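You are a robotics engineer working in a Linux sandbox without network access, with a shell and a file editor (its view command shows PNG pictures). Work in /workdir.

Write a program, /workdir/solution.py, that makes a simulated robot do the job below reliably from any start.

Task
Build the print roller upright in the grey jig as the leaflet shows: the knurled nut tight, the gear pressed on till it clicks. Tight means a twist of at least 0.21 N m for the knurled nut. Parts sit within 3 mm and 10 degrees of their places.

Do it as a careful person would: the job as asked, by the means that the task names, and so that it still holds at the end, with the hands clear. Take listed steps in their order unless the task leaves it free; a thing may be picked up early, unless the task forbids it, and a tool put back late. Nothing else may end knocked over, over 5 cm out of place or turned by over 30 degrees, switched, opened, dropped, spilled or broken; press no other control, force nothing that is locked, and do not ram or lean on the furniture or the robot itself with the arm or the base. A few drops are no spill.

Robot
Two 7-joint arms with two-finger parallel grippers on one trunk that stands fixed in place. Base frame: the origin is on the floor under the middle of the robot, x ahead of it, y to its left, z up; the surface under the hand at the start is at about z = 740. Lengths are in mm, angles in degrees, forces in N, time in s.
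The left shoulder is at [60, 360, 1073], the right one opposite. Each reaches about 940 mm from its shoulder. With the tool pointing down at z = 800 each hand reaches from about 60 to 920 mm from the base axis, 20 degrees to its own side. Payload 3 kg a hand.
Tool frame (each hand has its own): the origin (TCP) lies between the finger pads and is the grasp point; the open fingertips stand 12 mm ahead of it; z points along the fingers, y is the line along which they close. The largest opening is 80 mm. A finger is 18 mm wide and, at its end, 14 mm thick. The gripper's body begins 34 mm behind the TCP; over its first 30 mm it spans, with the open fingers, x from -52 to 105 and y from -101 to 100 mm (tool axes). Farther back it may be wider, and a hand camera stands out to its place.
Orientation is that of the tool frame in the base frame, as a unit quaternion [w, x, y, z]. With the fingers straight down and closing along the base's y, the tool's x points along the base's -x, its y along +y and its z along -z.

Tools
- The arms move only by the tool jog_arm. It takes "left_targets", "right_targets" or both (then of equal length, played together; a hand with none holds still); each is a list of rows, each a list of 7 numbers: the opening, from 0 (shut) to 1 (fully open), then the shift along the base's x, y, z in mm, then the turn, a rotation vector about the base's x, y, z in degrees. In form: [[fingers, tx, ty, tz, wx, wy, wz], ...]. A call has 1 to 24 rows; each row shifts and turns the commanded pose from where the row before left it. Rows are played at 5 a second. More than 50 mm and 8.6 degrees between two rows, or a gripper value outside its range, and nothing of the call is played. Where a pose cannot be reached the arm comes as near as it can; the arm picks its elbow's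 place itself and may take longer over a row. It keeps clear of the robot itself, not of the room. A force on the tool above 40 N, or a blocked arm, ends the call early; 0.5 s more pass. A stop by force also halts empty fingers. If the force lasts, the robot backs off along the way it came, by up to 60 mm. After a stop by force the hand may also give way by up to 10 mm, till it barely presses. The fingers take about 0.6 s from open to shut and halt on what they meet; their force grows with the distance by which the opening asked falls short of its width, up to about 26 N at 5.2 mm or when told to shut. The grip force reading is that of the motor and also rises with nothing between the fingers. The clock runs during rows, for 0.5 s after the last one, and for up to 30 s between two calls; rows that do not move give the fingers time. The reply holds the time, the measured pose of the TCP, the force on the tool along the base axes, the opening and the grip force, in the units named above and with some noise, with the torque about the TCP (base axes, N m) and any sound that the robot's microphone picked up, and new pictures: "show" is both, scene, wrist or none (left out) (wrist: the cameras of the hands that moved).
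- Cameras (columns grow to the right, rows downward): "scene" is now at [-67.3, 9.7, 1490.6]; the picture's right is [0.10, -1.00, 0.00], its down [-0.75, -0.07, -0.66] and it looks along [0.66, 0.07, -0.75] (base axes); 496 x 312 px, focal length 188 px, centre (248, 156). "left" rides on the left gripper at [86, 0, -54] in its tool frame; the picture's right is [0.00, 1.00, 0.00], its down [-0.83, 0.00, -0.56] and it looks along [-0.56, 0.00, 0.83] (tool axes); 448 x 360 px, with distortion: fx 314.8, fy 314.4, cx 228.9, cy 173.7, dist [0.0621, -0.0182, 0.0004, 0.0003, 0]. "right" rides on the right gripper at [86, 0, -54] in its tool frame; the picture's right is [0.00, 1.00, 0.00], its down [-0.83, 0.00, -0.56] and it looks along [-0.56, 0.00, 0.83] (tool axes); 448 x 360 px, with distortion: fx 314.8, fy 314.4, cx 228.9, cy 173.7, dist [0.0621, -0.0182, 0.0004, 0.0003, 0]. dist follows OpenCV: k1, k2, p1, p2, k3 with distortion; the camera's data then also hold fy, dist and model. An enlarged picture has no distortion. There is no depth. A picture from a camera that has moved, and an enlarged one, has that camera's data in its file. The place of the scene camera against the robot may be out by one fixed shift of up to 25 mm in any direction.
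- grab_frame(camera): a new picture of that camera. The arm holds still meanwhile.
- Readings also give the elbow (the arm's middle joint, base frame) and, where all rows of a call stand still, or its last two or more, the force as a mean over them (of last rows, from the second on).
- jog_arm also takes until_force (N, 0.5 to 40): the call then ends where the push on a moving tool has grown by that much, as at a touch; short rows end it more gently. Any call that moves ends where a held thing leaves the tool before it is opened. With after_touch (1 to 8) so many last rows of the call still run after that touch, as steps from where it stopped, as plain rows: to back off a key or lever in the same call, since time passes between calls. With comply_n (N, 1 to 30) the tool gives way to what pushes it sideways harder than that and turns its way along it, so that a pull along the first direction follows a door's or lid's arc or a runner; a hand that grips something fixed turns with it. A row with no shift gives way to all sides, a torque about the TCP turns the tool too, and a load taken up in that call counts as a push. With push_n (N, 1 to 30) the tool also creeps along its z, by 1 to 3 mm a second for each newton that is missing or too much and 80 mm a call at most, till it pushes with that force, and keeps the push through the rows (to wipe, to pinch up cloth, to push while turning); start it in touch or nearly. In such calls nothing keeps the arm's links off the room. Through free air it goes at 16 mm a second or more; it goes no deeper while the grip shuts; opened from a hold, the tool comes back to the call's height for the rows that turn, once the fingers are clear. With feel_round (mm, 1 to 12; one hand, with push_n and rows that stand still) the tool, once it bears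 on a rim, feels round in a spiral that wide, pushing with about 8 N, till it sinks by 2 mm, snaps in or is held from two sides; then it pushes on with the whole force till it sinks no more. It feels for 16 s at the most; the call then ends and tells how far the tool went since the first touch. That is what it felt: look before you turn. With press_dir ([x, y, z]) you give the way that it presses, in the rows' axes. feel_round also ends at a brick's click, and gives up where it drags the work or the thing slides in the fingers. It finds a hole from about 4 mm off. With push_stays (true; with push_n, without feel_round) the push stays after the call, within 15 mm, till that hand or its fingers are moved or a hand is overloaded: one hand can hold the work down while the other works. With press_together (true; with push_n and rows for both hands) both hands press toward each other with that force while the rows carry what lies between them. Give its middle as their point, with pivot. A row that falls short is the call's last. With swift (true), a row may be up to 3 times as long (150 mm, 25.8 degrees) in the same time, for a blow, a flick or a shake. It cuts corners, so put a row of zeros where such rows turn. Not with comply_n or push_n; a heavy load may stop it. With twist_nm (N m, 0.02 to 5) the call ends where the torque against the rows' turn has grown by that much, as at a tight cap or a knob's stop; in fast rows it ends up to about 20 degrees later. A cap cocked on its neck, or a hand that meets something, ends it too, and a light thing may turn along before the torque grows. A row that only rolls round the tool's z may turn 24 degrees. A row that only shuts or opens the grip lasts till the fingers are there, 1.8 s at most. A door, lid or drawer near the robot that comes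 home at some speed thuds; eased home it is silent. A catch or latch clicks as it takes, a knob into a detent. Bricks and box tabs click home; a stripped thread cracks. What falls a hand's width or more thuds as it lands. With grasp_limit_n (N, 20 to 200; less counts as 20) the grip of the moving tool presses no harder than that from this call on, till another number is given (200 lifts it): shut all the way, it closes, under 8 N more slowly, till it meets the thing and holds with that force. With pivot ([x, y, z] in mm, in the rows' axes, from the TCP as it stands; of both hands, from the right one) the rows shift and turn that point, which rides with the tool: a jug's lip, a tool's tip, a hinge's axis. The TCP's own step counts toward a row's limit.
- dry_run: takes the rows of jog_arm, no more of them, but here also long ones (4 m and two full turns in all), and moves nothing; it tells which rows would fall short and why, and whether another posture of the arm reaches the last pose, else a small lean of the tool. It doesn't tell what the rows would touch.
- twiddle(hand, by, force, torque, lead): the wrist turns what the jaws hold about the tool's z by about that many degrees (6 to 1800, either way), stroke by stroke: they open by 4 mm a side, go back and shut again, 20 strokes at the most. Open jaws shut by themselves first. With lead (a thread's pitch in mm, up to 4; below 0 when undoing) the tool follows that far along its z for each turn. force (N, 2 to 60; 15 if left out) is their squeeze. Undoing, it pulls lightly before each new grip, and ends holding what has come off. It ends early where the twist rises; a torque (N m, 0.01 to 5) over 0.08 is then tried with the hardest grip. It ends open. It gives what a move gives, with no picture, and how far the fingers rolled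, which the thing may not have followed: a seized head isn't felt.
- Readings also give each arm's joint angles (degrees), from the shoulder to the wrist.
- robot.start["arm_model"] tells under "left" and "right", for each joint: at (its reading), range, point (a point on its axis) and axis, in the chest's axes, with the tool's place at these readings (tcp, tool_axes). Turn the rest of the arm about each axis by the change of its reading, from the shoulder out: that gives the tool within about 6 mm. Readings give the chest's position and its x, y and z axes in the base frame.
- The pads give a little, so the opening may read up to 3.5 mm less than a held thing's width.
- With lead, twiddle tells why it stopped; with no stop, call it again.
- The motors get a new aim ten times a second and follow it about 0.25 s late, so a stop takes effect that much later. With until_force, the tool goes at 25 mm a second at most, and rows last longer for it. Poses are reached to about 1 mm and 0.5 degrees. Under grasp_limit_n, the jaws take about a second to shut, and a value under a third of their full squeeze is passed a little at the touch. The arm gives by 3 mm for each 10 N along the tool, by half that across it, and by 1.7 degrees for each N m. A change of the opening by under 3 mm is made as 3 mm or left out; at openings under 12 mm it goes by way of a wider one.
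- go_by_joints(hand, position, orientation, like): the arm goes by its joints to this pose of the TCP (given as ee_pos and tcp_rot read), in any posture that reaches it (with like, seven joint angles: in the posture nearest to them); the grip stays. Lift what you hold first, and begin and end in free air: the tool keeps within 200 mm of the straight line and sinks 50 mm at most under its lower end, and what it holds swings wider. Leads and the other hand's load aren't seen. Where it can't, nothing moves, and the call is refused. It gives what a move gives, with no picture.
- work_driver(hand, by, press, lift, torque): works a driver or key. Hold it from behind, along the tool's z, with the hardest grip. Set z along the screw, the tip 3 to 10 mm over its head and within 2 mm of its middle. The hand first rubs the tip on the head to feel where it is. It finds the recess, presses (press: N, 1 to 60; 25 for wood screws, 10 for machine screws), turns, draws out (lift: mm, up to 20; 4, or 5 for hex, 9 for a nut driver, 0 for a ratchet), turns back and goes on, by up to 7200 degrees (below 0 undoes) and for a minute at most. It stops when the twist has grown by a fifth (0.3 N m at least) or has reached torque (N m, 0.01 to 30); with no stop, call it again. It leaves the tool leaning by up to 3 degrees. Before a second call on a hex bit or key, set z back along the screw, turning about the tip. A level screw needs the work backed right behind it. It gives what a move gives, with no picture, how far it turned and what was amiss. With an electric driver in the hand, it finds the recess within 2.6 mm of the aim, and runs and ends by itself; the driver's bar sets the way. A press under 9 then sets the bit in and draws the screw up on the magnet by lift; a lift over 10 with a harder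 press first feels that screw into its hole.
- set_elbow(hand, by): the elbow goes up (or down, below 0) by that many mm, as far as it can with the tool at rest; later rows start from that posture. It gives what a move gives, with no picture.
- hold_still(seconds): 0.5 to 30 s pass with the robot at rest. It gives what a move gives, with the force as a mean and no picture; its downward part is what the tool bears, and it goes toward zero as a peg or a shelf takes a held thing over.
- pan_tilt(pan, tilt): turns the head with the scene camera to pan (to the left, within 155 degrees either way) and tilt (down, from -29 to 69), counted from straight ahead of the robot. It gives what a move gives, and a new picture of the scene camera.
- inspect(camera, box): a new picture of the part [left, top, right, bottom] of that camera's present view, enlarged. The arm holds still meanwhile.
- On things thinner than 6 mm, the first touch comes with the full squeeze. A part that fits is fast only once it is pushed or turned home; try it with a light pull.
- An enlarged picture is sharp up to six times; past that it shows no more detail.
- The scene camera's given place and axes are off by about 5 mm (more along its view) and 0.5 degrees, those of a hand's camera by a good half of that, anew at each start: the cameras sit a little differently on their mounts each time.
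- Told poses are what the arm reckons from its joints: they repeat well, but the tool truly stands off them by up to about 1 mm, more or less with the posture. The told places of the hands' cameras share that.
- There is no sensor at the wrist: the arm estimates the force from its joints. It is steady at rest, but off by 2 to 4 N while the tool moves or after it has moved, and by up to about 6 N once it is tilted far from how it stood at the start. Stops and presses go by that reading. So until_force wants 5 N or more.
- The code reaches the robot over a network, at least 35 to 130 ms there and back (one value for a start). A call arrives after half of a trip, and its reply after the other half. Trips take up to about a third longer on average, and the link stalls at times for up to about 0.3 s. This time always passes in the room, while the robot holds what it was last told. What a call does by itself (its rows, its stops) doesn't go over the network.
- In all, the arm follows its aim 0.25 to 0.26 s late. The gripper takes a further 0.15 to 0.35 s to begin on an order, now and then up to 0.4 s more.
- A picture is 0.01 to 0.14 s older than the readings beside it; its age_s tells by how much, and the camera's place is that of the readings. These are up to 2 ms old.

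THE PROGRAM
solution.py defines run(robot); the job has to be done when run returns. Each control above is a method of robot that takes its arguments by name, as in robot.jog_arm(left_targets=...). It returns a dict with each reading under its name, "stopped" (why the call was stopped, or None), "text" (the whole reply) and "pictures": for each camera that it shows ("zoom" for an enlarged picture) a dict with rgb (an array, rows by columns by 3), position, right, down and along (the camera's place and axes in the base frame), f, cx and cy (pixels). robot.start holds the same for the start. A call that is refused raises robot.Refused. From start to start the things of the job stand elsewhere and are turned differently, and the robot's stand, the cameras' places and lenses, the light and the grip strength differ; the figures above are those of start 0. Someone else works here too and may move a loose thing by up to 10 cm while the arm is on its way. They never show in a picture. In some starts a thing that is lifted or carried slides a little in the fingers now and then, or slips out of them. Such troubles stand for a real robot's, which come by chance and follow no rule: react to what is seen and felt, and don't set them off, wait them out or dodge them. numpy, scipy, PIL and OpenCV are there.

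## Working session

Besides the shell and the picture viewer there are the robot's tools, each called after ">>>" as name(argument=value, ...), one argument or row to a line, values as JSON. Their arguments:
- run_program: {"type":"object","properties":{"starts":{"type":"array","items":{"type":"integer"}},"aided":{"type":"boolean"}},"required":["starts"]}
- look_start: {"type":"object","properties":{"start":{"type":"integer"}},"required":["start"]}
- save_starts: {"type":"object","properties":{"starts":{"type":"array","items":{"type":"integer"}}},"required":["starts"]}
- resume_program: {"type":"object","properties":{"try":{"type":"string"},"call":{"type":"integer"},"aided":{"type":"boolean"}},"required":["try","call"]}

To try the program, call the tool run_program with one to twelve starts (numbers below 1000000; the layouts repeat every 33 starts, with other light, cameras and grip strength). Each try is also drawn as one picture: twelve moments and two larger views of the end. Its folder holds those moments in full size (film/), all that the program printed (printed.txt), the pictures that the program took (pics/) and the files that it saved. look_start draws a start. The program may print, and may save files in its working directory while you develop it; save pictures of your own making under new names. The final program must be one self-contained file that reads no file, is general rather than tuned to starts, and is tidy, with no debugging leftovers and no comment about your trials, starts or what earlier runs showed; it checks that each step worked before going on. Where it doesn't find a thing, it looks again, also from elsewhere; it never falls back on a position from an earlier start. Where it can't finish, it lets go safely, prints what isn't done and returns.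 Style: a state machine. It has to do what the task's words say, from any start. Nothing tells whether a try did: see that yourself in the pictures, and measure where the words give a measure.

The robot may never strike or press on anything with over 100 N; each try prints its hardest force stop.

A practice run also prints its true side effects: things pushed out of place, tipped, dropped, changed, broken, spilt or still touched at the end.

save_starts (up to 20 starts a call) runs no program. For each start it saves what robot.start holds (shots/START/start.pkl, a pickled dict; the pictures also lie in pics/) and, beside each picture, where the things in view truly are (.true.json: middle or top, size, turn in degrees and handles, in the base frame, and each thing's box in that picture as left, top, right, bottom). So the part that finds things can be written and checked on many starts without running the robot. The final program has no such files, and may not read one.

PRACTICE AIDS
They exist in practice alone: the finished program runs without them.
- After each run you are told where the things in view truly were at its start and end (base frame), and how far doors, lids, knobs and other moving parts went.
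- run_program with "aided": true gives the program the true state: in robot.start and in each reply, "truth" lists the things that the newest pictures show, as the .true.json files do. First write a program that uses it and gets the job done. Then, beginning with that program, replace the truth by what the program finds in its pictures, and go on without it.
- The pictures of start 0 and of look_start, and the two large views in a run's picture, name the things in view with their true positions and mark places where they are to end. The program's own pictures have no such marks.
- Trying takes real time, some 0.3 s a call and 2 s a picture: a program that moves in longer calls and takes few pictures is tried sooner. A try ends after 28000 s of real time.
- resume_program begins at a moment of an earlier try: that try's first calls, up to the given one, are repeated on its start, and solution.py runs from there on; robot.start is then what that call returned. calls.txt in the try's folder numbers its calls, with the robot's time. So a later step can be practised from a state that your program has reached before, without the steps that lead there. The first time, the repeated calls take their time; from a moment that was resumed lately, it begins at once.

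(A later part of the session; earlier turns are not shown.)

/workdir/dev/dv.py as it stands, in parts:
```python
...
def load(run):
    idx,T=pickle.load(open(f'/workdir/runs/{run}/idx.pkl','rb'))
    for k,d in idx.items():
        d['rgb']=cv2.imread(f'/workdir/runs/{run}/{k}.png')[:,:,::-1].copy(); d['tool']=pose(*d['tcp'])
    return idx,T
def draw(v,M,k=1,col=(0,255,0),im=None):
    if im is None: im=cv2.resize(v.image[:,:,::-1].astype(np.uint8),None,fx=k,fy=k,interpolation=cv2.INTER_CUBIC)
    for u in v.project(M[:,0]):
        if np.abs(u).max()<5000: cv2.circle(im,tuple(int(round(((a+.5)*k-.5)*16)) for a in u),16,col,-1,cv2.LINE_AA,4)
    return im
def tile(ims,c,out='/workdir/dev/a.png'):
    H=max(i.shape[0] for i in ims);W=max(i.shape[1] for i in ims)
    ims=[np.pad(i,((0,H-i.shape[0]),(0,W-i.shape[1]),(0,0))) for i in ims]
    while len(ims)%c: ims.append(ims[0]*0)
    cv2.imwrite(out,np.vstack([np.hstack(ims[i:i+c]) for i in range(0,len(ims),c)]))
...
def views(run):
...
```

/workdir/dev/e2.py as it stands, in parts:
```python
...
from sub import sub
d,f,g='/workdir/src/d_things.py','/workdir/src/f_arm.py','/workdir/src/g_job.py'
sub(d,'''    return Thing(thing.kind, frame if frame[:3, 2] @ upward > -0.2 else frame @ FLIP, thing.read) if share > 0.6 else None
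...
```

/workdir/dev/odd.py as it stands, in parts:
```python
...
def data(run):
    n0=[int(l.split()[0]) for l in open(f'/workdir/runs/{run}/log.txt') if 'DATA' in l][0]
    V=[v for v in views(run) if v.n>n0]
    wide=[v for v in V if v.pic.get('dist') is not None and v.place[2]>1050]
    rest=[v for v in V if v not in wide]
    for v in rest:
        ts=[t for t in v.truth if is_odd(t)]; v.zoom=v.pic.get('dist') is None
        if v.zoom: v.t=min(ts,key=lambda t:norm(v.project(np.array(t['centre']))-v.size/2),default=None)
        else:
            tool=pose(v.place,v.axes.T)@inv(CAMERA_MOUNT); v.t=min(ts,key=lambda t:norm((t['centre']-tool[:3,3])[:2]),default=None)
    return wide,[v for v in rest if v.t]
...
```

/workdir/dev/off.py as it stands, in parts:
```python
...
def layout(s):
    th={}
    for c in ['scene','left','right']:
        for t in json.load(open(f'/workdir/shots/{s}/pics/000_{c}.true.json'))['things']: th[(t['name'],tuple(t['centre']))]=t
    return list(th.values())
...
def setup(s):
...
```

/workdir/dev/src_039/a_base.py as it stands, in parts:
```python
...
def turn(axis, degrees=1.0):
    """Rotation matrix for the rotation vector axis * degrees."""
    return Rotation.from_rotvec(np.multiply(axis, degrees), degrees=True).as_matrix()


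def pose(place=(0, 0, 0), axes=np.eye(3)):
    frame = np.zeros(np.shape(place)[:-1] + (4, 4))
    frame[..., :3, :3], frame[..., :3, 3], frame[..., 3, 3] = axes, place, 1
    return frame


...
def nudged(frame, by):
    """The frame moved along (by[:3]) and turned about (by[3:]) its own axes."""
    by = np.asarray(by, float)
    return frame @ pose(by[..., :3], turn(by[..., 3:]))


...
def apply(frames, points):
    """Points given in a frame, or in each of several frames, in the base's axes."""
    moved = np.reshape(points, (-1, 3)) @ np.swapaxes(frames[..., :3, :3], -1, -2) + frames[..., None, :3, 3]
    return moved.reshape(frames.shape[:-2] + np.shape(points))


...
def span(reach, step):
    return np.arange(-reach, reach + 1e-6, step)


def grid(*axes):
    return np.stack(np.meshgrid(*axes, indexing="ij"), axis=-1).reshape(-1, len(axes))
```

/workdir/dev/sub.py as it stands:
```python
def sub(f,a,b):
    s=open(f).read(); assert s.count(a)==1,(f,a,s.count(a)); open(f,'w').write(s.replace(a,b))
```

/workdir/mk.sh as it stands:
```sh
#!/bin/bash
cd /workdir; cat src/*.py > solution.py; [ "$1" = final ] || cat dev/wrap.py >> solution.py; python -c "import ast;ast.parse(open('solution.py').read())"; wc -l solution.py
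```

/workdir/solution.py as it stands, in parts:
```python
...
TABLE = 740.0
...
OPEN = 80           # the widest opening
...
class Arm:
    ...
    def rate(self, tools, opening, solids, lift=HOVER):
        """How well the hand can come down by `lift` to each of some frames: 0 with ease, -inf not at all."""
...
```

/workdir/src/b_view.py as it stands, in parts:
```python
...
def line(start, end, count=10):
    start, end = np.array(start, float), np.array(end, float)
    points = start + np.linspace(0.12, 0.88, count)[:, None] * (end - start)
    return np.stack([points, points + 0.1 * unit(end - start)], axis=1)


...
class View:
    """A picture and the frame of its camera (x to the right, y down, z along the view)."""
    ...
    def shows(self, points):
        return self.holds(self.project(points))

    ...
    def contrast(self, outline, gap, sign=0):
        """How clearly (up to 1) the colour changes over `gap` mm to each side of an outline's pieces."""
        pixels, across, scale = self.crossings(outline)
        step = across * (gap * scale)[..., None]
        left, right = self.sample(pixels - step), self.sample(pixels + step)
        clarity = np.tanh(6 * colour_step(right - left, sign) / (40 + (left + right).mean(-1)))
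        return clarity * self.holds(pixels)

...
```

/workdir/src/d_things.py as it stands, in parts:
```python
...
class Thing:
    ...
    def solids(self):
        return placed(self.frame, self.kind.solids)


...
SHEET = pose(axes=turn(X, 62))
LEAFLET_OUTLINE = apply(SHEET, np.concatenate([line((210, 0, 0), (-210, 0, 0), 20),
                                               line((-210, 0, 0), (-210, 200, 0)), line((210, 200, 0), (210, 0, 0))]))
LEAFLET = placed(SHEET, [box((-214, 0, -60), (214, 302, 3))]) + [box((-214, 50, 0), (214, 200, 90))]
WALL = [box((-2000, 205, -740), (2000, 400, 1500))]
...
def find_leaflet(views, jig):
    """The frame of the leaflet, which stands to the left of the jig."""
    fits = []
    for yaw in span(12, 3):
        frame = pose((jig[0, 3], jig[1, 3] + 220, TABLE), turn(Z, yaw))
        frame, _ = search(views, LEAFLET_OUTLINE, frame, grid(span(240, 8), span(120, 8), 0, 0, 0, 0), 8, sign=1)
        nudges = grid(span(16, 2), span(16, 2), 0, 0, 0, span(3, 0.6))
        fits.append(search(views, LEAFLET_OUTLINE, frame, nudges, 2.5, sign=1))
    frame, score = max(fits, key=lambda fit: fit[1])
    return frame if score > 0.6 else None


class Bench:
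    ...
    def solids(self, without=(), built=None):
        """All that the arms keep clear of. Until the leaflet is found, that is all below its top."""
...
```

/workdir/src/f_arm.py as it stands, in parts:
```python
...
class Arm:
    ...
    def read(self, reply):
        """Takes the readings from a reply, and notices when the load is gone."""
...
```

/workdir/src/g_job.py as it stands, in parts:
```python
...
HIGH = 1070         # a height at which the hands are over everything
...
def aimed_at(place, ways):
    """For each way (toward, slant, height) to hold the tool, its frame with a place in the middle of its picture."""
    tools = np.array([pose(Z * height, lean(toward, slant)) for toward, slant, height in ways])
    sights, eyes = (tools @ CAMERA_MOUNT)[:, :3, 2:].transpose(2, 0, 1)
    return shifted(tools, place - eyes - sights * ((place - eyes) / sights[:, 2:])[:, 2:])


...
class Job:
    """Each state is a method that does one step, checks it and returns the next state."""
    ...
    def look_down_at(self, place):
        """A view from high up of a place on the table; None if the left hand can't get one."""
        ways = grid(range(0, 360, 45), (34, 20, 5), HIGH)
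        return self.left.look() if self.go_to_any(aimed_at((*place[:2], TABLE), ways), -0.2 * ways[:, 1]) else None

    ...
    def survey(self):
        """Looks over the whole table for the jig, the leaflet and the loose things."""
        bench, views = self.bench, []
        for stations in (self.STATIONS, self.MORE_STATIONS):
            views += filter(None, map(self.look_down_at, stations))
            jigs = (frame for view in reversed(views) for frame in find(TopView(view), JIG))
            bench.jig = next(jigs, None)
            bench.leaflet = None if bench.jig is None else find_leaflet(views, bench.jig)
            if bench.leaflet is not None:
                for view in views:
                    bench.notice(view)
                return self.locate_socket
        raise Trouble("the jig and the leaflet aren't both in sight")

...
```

View /workdir/dev/a.png

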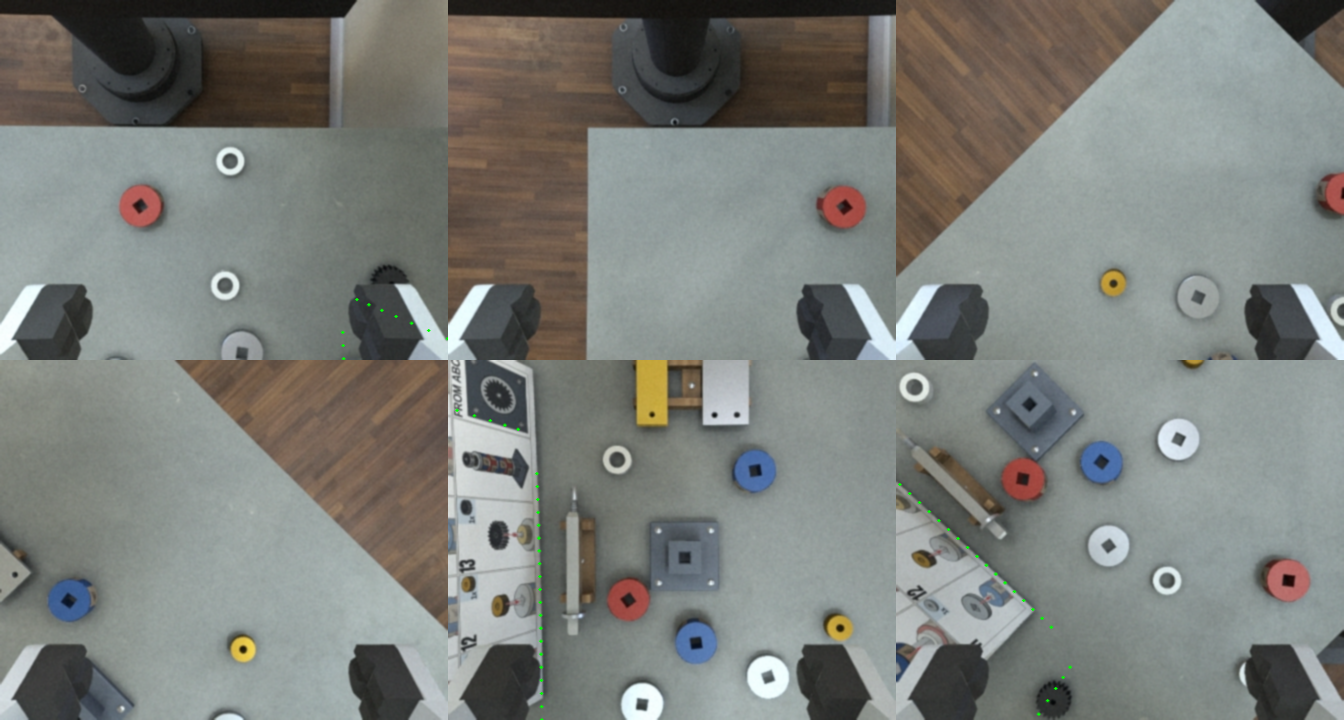

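```bash
cd /workdir/dev; cat > lf0.py <<'E'
from off import *
out={}
for d in sorted(glob.glob('/workdir/runs/0*_start*/views.pkl')):
    run=d.split('/')[-2]; s=int(run.split('start')[1])%33
    try:
        L=open(f'/workdir/runs/{run}/log.txt').read().splitlines(); l=next(l for l in L if ' survey [' in l)
        V=[v for v in views(run) if v.n<=int(l.split()[0]) and v.pic.get('dist') is not None]
    except Exception as e: print(run,'skip',repr(e)[:50]); continue
    import re
    br=re.findall(r'\[([-\d. ]+)\] az([-\d.]+)',l); jig,lf=[pose(np.fromstring(a,sep=' '),turn(Z,float(b))) for a,b in br[:2]]
    t=[t for t in layout(s) if t['name']=='leaflet']
    true=nudged(pose(t[0]['centre'],turn(Z,t[0]['yaw'])),(0,-95,-133,0,0,0)) if t else None
    out[run]=([(v.pic,pose(v.place,v.axes.T)) for v in V],jig,true,lf)
    if true is None or norm((lf-true)[:2,3])>8: print(run,len(V),lf[:2,3],None if true is None else (lf-true)[:2,3])
pickle.dump(out,open('/tmp/lf.pkl','wb')); print(len(out))
print(sorted({tuple((t-j)[:2,3].round(-1).astype(int).tolist()) for _,j,t,_ in out.values() if t is not None}))
E
timeout 570 python lf0.py
```

```text
036_start19 6 [844.6 473.2] None
038_start12 6 [858.1 313.9] None
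039_start15 6 [778.3 331.9] None
039_start30 6 [754.  376.4] None
043_start19 6 [764.9 472.7] None
051_start52 6 [844.2 472.8] None
057_start85 6 [762.2 473.4] None
72
[(-120, 190), (-50, 180), (-50, 190), (-40, 180), (-40, 190), (-30, 190), (-30, 200), (-20, 190), (-10, 180), (-10, 190), (0, 200), (10, 200), (20, 180), (20, 190), (30, 180), (30, 190), (40, 190), (40, 200), (50, 190), (60, 180), (60, 200), (70, 180), (80, 170), (100, 180)]
```

```bash
cd /workdir/dev; cat > lf1.py <<'E'
from dv import *
D=pickle.load(open('/tmp/lf.pkl','rb'))
O={'old':LEAFLET_OUTLINE,
   'full':apply(SHEET,np.concatenate([line((270,0,0),(-270,0,0),24),line((-210,-20,0),(-210,160,0)),line((210,160,0),(210,-20,0))])),
   'near':apply(SHEET,np.concatenate([line((270,0,0),(-270,0,0),24),line((-210,-20,0),(-210,160,0),12)]))}
res={}
for run,(V,jig,true,lf) in D.items():
    V=[View(p,c) for p,c in V]
    if int(run.split('start')[1])%33==19: lf=pose((844.4,lf[1,3]+(844.4-lf[0,3])*0.0,740),lf[:3,:3])
    xs=span(330,6); fr=nudged(lf,grid(xs,0,0,0,0,0))
    for n,o in O.items():
        tr=apply(fr,o); c=sum(v.contrast(tr,8,1).mean(1) for v in V); s=sum(v.shows(tr[...,0,:]).mean(1) for v in V)
        for doubt in (0,.25,.4):
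            sc=c-doubt*s; ok=abs(xs)<=18; inr=abs(fr[:,0,3]-jig[0,3])<=240
            res.setdefault((n,doubt),[]).append((round(sc[ok].max()-sc[(abs(xs)>24)&inr].max(),2),round(sc[ok].max(),2),run[:3]+run[9:]))
for k,v in res.items(): print(k,[(float(a),r) for a,b,r in sorted(v)[:5]],'min score',min(b for a,b,r in v))
E
timeout 570 python lf1.py
```

```text
('old', 0) [(-0.04, '05785'), (-0.03, '04319'), (-0.02, '03619'), (0.03, '03812'), (0.06, '04544')] min score 0.48
('old', 0.25) [(0.01, '05785'), (0.02, '03619'), (0.02, '04319'), (0.08, '05152'), (0.11, '04311')] min score 0.3
('old', 0.4) [(0.02, '05785'), (0.04, '03619'), (0.04, '04319'), (0.06, '05152'), (0.09, '04311')] min score 0.11
('full', 0) [(-0.05, '03812'), (0.03, '05166'), (0.05, '03619'), (0.05, '0387'), (0.06, '05785')] min score 0.57
('full', 0.25) [(0.04, '05166'), (0.06, '0387'), (0.08, '057138'), (0.09, '05785'), (0.11, '03812')] min score 0.28
('full', 0.4) [(0.03, '05166'), (0.06, '0387'), (0.09, '057138'), (0.09, '05785'), (0.11, '05152')] min score 0.02
('near', 0) [(0.07, '0362'), (0.1, '03930'), (0.1, '05785'), (0.12, '03619'), (0.12, '04319')] min score 0.71
('near', 0.25) [(0.08, '03930'), (0.08, '0362'), (0.1, '05785'), (0.13, '03626'), (0.14, '057138')] min score 0.21
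('near', 0.4) [(0.06, '0362'), (0.07, '03930'), (0.08, '03814'), (0.09, '03626'), (0.11, '05785')] min score -0.1
```

```bash
cd /workdir; cat > dev/e1.py <<'E'
import sys; sys.path.insert(0,'/workdir/dev')
from sub import sub
d,g='/workdir/src/d_things.py','/workdir/src/g_job.py'
sub(d,'''LEAFLET_OUTLINE = apply(SHEET, np.concatenate([line((210, 0, 0), (-210, 0, 0), 20),
                                               line((-210, 0, 0), (-210, 200, 0)), line((210, 200, 0), (210, 0, 0))]))
''','''LEAFLET_OUTLINE = apply(SHEET, np.concatenate([*(line((x, 0, 0), (x - 70, 0, 0), 4) for x in range(210, -210, -70)),
                                               line((-210, 0, 0), (-210, 160, 0), 16)]))
''')
sub(d,'''    """The frame of the leaflet, which stands to the left of the jig."""''','''    """The frame of the leaflet, which stands to the left of the jig, from its lower and its near edge."""''')
sub(g,'''            bench.leaflet = None if bench.jig is None else find_leaflet(views, bench.jig)
''','''            if bench.jig is not None:
                near_edge = bench.jig[:2, 3] + (-210, 210)
                views += filter(None, [self.look_down_at(near_edge)])
                bench.leaflet = find_leaflet(views, bench.jig)
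''')
E
python dev/e1.py; ./mk.sh; cat >> solution.py <<'E'
Job.locate_socket=lambda self: None
E
cd dev; python - <<'E'
from off import *
for s in range(33):
    j=setup(s); b=j.bench; L=b.leaflet; b.leaflet=None
    ways = grid(range(0, 360, 45), (34, 20, 5), HIGH); p=b.jig[:2,3]+(-210,210)
    m=j.left.rate(aimed_at((*p,TABLE),ways),OPEN,b.solids(),lift=0)+.2*ways[:,1]
    print(s,(L-b.jig)[:2,3].astype(int),ways[m.argmax()][:2],int(m.max()),int((m>-5).sum()),end=' | ')
E
```

```text
1492 solution.py
0 [-36 183] [45 34] 6 16 | 1 [ 23 187] [90 34] 6 7 | 2 [-115  191] [45 34] 6 16 | 3 [ 52 191] [45 34] 6 16 | 4 [-49 177] [90 34] 6 7 | 5 [ -9 179] [45 34] 6 16 | 6 [ 40 195] [90 34] 6 7 | 7 [-21 189] [45 34] 6 16 | 8 [ 55 195] [45 34] 6 16 | 9 [ 62 183] [90 34] 6 7 | 10 [ 33 193] [90 34] 6 7 | 11 [ 66 197] [90 34] 6 5 | 12 [ -2 180] [45 34] 6 16 | 13 [ 13 202] [45 34] 6 16 | 14 [  0 199] [45 34] 6 7 | 15 [ -2 180] [45 34] 6 16 | 16 [-33 190] [90 34] 6 5 | 17 [ 12 196] [45 34] 6 16 | 18 [-48 192] [90 34] 6 7 | 19 [ -2 180] [270   5] 1 2 | 20 [  0 199] [90 34] 6 5 | 21 [  0 199] [90 34] 6 5 | 22 [ 70 180] [45 34] 6 16 | 23 [ 63 175] [90 34] 6 7 | 24 [ 24 177] [270   5] 1 2 | 25 [ 80 172] [45 34] 6 16 | 26 [  0 199] [45 34] 6 16 | 27 [  0 199] [90 34] 6 7 | 28 [101 180] [90 34] 6 7 | 29 [-10 193] [90 34] 6 5 | 30 [ -2 180] [45 34] 6 7 | 31 [ -5 175] [45 34] 6 16 | 32 [-34 201] [90 34] 6 7 | 
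```

>>> run_program(
  starts=[85,19,2,28,11,12],
  aided=true,
)

```text
start 85: the program ran to its end; ended at 40 s after 25 calls; force stops 0; side effects: none; picture: runs/058_start85/film.png
truly, at the start (base frame, mm): square spindle middle [813.0, 420.0, 769.0], turned 0.0 degrees; bearer disc middle [626.0, 340.0, 744.0], turned -98.0 degrees; red print ring middle [437.0, 211.0, 750.0], turned 38.0 degrees; white spacer middle [380.0, 324.0, 744.0], turned -114.0 degrees; blue print ring middle [923.0, 196.0, 750.0], turned 99.0 degrees; white spacer middle [541.0, 318.0, 744.0], turned 119.0 degrees; red print ring middle [761.0, 356.0, 750.0], turned -145.0 degrees; white spacer middle [940.0, 371.0, 744.0], turned -34.0 degrees; blue print ring middle [707.0, 271.0, 750.0], turned -172.0 degrees; bearer disc middle [660.0, 178.0, 744.0], turned 20.0 degrees; knurled nut middle [724.0, 88.0, 746.0], turned -119.0 degrees; black drive gear middle [535.0, 528.0, 745.0], turned 172.0 degrees
truly, at the end (base frame, mm): square spindle middle [813.0, 420.0, 769.0], turned 0.0 degrees; bearer disc middle [626.0, 340.0, 744.0], turned -98.0 degrees; red print ring middle [437.0, 211.0, 750.0], turned 38.0 degrees; white spacer middle [380.0, 324.0, 744.0], turned -114.0 degrees; blue print ring middle [923.0, 196.0, 750.0], turned 99.0 degrees; white spacer middle [541.0, 318.0, 744.0], turned 119.0 degrees; red print ring middle [761.0, 356.0, 750.0], turned -145.0 degrees; blue print ring middle [707.0, 271.0, 750.0], turned -172.0 degrees; bearer disc middle [660.0, 178.0, 744.0], turned 20.0 degrees; knurled nut middle [724.0, 88.0, 746.0], turned -119.0 degrees; black drive gear middle [535.0, 528.0, 745.0], turned 172.0 degrees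; leaflet middle [842.0, 568.0, 873.0], turned 1.0 degrees
Not done: spindle, bearer disc, red ring, white spacer, blue ring, white spacer, red ring, white spacer, blue ring, bearer disc, knurled nut, gear

start 19: the program ran to its end; ended at 39 s after 25 calls; force stops 0; side effects: none; picture: runs/058_start19/film.png
truly, at the start (base frame, mm): square spindle middle [813.0, 420.0, 769.0], turned 0.0 degrees; bearer disc middle [626.0, 340.0, 744.0], turned -98.0 degrees; red print ring middle [437.0, 211.0, 750.0], turned 38.0 degrees; white spacer middle [380.0, 324.0, 744.0], turned -114.0 degrees; blue print ring middle [923.0, 196.0, 750.0], turned 99.0 degrees; white spacer middle [541.0, 318.0, 744.0], turned 119.0 degrees; red print ring middle [761.0, 356.0, 750.0], turned -145.0 degrees; white spacer middle [940.0, 371.0, 744.0], turned -34.0 degrees; blue print ring middle [707.0, 271.0, 750.0], turned -172.0 degrees; bearer disc middle [660.0, 178.0, 744.0], turned 20.0 degrees; knurled nut middle [724.0, 88.0, 746.0], turned -119.0 degrees; black drive gear middle [535.0, 528.0, 745.0], turned 172.0 degrees
truly, at the end (base frame, mm): square spindle middle [813.0, 420.0, 769.0], turned 0.0 degrees; bearer disc middle [626.0, 340.0, 744.0], turned -98.0 degrees; red print ring middle [437.0, 211.0, 750.0], turned 38.0 degrees; white spacer middle [380.0, 324.0, 744.0], turned -114.0 degrees; blue print ring middle [923.0, 196.0, 750.0], turned 99.0 degrees; white spacer middle [541.0, 318.0, 744.0], turned 119.0 degrees; red print ring middle [761.0, 356.0, 750.0], turned -145.0 degrees; white spacer middle [940.0, 371.0, 744.0], turned -34.0 degrees; blue print ring middle [707.0, 271.0, 750.0], turned -172.0 degrees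; bearer disc middle [660.0, 178.0, 744.0], turned 20.0 degrees; knurled nut middle [724.0, 88.0, 746.0], turned -119.0 degrees; black drive gear middle [535.0, 528.0, 745.0], turned 172.0 degrees; leaflet middle [842.0, 568.0, 873.0], turned 1.0 degrees
Not done: spindle, bearer disc, red ring, white spacer, blue ring, white spacer, red ring, white spacer, blue ring, bearer disc, knurled nut, gear

start 2: the program ran to its end; ended at 47 s after 26 calls; force stops 0; side effects: none; picture: runs/058_start2/film.png
truly, at the start (base frame, mm): square spindle middle [713.0, 270.0, 769.0], turned 0.0 degrees; bearer disc middle [504.0, 57.0, 744.0], turned -8.0 degrees; red print ring middle [441.0, -48.0, 750.0], turned -29.0 degrees; white spacer middle [359.0, -51.0, 744.0], turned 65.0 degrees; blue print ring middle [805.0, 66.0, 750.0], turned 92.0 degrees; white spacer middle [571.0, 63.0, 744.0], turned 106.0 degrees; red print ring middle [822.0, -105.0, 750.0], turned 176.0 degrees; white spacer middle [884.0, 281.0, 744.0], turned -135.0 degrees; blue print ring middle [625.0, -78.0, 750.0], turned 10.0 degrees; bearer disc middle [488.0, 233.0, 744.0], turned 8.0 degrees; knurled nut middle [290.0, 156.0, 746.0], turned 14.0 degrees; black drive gear middle [363.0, 232.0, 745.0], turned -33.0 degrees; leaflet middle [601.0, 421.0, 873.0], turned -1.0 degrees
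truly, at the end (base frame, mm): square spindle middle [713.0, 270.0, 769.0], turned 0.0 degrees; bearer disc middle [504.0, 57.0, 744.0], turned -8.0 degrees; red print ring middle [441.0, -48.0, 750.0], turned -29.0 degrees; white spacer middle [359.0, -51.0, 744.0], turned 65.0 degrees; blue print ring middle [805.0, 66.0, 750.0], turned 92.0 degrees; white spacer middle [571.0, 63.0, 744.0], turned 106.0 degrees; red print ring middle [822.0, -105.0, 750.0], turned 176.0 degrees; white spacer middle [884.0, 281.0, 744.0], turned -135.0 degrees; blue print ring middle [625.0, -78.0, 750.0], turned 10.0 degrees; bearer disc middle [488.0, 233.0, 744.0], turned 8.0 degrees; knurled nut middle [290.0, 156.0, 746.0], turned 14.0 degrees; black drive gear middle [363.0, 232.0, 745.0], turned -33.0 degrees; leaflet middle [601.0, 421.0, 873.0], turned -1.0 degrees
Not done: spindle, bearer disc, red ring, white spacer, blue ring, white spacer, red ring, white spacer, blue ring, bearer disc, knurled nut, gear

start 28: the program ran to its end; ended at 39 s after 26 calls; force stops 0; side effects: none; picture: runs/058_start28/film.png
truly, at the start (base frame, mm): square spindle middle [713.0, 320.0, 769.0], turned 0.0 degrees; bearer disc middle [597.0, 225.0, 744.0], turned 18.0 degrees; red print ring middle [559.0, 137.0, 750.0], turned -67.0 degrees; white spacer middle [292.0, 211.0, 744.0], turned -91.0 degrees; blue print ring middle [714.0, -17.0, 750.0], turned -3.0 degrees; white spacer middle [384.0, 19.0, 744.0], turned -68.0 degrees; red print ring middle [823.0, 176.0, 750.0], turned -126.0 degrees; white spacer middle [831.0, 100.0, 744.0], turned 176.0 degrees; blue print ring middle [553.0, -13.0, 750.0], turned -158.0 degrees; bearer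 disc middle [423.0, 113.0, 744.0], turned -148.0 degrees; knurled nut middle [796.0, -13.0, 746.0], turned -51.0 degrees; black drive gear middle [532.0, 366.0, 745.0], turned 141.0 degrees; leaflet middle [812.0, 460.0, 873.0], turned 3.0 degrees
truly, at the end (base frame, mm): square spindle middle [713.0, 320.0, 769.0], turned 0.0 degrees; bearer disc middle [597.0, 225.0, 744.0], turned 18.0 degrees; red print ring middle [559.0, 137.0, 750.0], turned -67.0 degrees; white spacer middle [292.0, 211.0, 744.0], turned -91.0 degrees; blue print ring middle [714.0, -17.0, 750.0], turned -3.0 degrees; white spacer middle [384.0, 19.0, 744.0], turned -68.0 degrees; red print ring middle [823.0, 176.0, 750.0], turned -126.0 degrees; white spacer middle [831.0, 100.0, 744.0], turned 176.0 degrees; blue print ring middle [553.0, -13.0, 750.0], turned -158.0 degrees; bearer disc middle [423.0, 113.0, 744.0], turned -148.0 degrees; knurled nut middle [796.0, -13.0, 746.0], turned -51.0 degrees; black drive gear middle [532.0, 366.0, 745.0], turned 141.0 degrees; leaflet middle [812.0, 460.0, 873.0], turned 3.0 degrees
Not done: spindle, bearer disc, red ring, white spacer, blue ring, white spacer, red ring, white spacer, blue ring, bearer disc, knurled nut, gear

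start 11: the program ran to its end; ended at 47 s after 26 calls; force stops 0; side effects: none; picture: runs/058_start11/film.png
truly, at the start (base frame, mm): square spindle middle [763.0, 370.0, 769.0], turned 0.0 degrees; bearer disc middle [407.0, 160.0, 744.0], turned -39.0 degrees; red print ring middle [482.0, 437.0, 750.0], turned -128.0 degrees; white spacer middle [484.0, -52.0, 744.0], turned -29.0 degrees; blue print ring middle [651.0, 219.0, 750.0], turned 1.0 degrees; white spacer middle [717.0, 65.0, 744.0], turned -178.0 degrees; red print ring middle [792.0, 94.0, 750.0], turned -28.0 degrees; white spacer middle [886.0, 272.0, 744.0], turned 74.0 degrees; blue print ring middle [617.0, 57.0, 750.0], turned 5.0 degrees; bearer disc middle [660.0, 296.0, 744.0], turned 0.0 degrees; knurled nut middle [471.0, 320.0, 746.0], turned 101.0 degrees; black drive gear middle [342.0, 394.0, 745.0], turned -99.0 degrees; leaflet middle [830.0, 527.0, 873.0], turned 1.0 degrees
truly, at the end (base frame, mm): square spindle middle [763.0, 370.0, 769.0], turned 0.0 degrees; bearer disc middle [407.0, 160.0, 744.0], turned -39.0 degrees; red print ring middle [482.0, 437.0, 750.0], turned -128.0 degrees; white spacer middle [484.0, -52.0, 744.0], turned -29.0 degrees; blue print ring middle [651.0, 219.0, 750.0], turned 1.0 degrees; white spacer middle [717.0, 65.0, 744.0], turned -178.0 degrees; red print ring middle [792.0, 94.0, 750.0], turned -28.0 degrees; white spacer middle [886.0, 272.0, 744.0], turned 74.0 degrees; blue print ring middle [617.0, 57.0, 750.0], turned 5.0 degrees; bearer disc middle [660.0, 296.0, 744.0], turned 0.0 degrees; knurled nut middle [471.0, 320.0, 746.0], turned 101.0 degrees; black drive gear middle [342.0, 394.0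, 745.0], turned -99.0 degrees; leaflet middle [830.0, 527.0, 873.0], turned 1.0 degrees
Not done: spindle, bearer disc, red ring, white spacer, blue ring, white spacer, red ring, white spacer, blue ring, bearer disc, knurled nut, gear

start 12: the program ran to its end; ended at 47 s after 26 calls; force stops 0; side effects: none; picture: runs/058_start12/film.png
truly, at the start (base frame, mm): square spindle middle [763.0, 270.0, 769.0], turned 0.0 degrees; bearer disc middle [649.0, 128.0, 744.0], turned 57.0 degrees; red print ring middle [584.0, 272.0, 750.0], turned 169.0 degrees; white spacer middle [463.0, 53.0, 744.0], turned -32.0 degrees; blue print ring middle [424.0, -49.0, 750.0], turned 174.0 degrees; white spacer middle [562.0, 177.0, 744.0], turned -121.0 degrees; red print ring middle [861.0, 194.0, 750.0], turned 168.0 degrees; white spacer middle [815.0, -54.0, 744.0], turned 90.0 degrees; blue print ring middle [822.0, 28.0, 750.0], turned 152.0 degrees; bearer disc middle [404.0, 192.0, 744.0], turned -27.0 degrees; knurled nut middle [716.0, 10.0, 746.0], turned -126.0 degrees; black drive gear middle [391.0, 76.0, 745.0], turned 174.0 degrees
truly, at the end (base frame, mm): square spindle middle [763.0, 270.0, 769.0], turned 0.0 degrees; bearer disc middle [649.0, 128.0, 744.0], turned 57.0 degrees; red print ring middle [584.0, 272.0, 750.0], turned 169.0 degrees; white spacer middle [463.0, 53.0, 744.0], turned -32.0 degrees; blue print ring middle [424.0, -49.0, 750.0], turned 174.0 degrees; white spacer middle [562.0, 177.0, 744.0], turned -121.0 degrees; red print ring middle [861.0, 194.0, 750.0], turned 168.0 degrees; white spacer middle [815.0, -54.0, 744.0], turned 90.0 degrees; blue print ring middle [822.0, 28.0, 750.0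], turned 152.0 degrees; bearer disc middle [404.0, 192.0, 744.0], turned -27.0 degrees; knurled nut middle [716.0, 10.0, 746.0], turned -126.0 degrees; black drive gear middle [391.0, 76.0, 745.0], turned 174.0 degrees; leaflet middle [853.0, 411.0, 873.0], turned 3.0 degrees
Not done: spindle, bearer disc, red ring, white spacer, blue ring, white spacer, red ring, white spacer, blue ring, bearer disc, knurled nut, gear
```

```bash
cd /workdir/dev; cat > lf2.py <<'E'
from dv import *
import re
ims=[]
for d in sorted(glob.glob(f'/workdir/runs/{sys.argv[1]}_start*')):
    run=d.split('/')[-1]; l=next(l for l in open(d+'/log.txt') if ' survey [' in l)
    V=[v for v in views(run) if v.n<=int(l.split()[0])]
    jig,lf=[pose(np.fromstring(a,sep=' '),turn(Z,float(b))) for a,b in re.findall(r'\[([-\d. ]+)\] az([-\d.]+)',l)[:2]]
    xs=span(330,6); fr=nudged(lf,grid(xs,0,0,0,0,0)); sc=sum(v.contrast(apply(fr,LEAFLET_OUTLINE),8,1).mean(1) for v in V)
    print(run,len(V),lf[:2,3],'score %.2f margin %.2f'%(sc[abs(xs)<=18].max(),sc[abs(xs)<=18].max()-sc[abs(xs)>24].max()),l.count("('"))
    ims.append(draw(V[-1],apply(lf,LEAFLET_OUTLINE)))
tile(ims,3)
E
python lf2.py 058
```

```text
058_start11 7 [832.  431.6] score 1.53 margin 0.52 12
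058_start12 7 [856.7 313.4] score 1.38 margin 0.37 12
058_start19 7 [843.  473.2] score 1.49 margin 0.54 12
058_start2 7 [600.4 325.1] score 1.54 margin 0.39 12
058_start28 7 [814.3 365.9] score 1.45 margin 0.36 12
058_start85 7 [843.8 475.6] score 1.41 margin 0.50 12
```

View /workdir/dev/a.png

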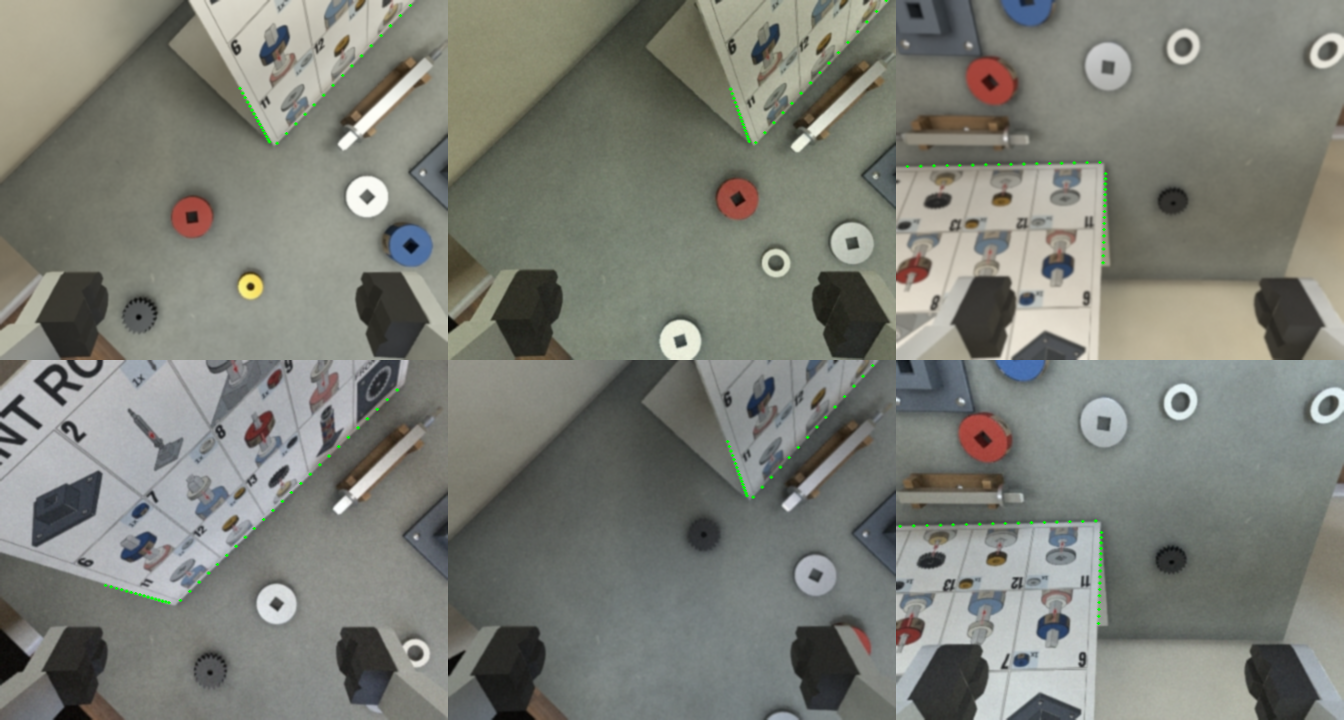

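```bash
cd /workdir; ./mk.sh; rm -rf dev/src_059; cp -r src dev/src_059
```

```text
1492 solution.py
```

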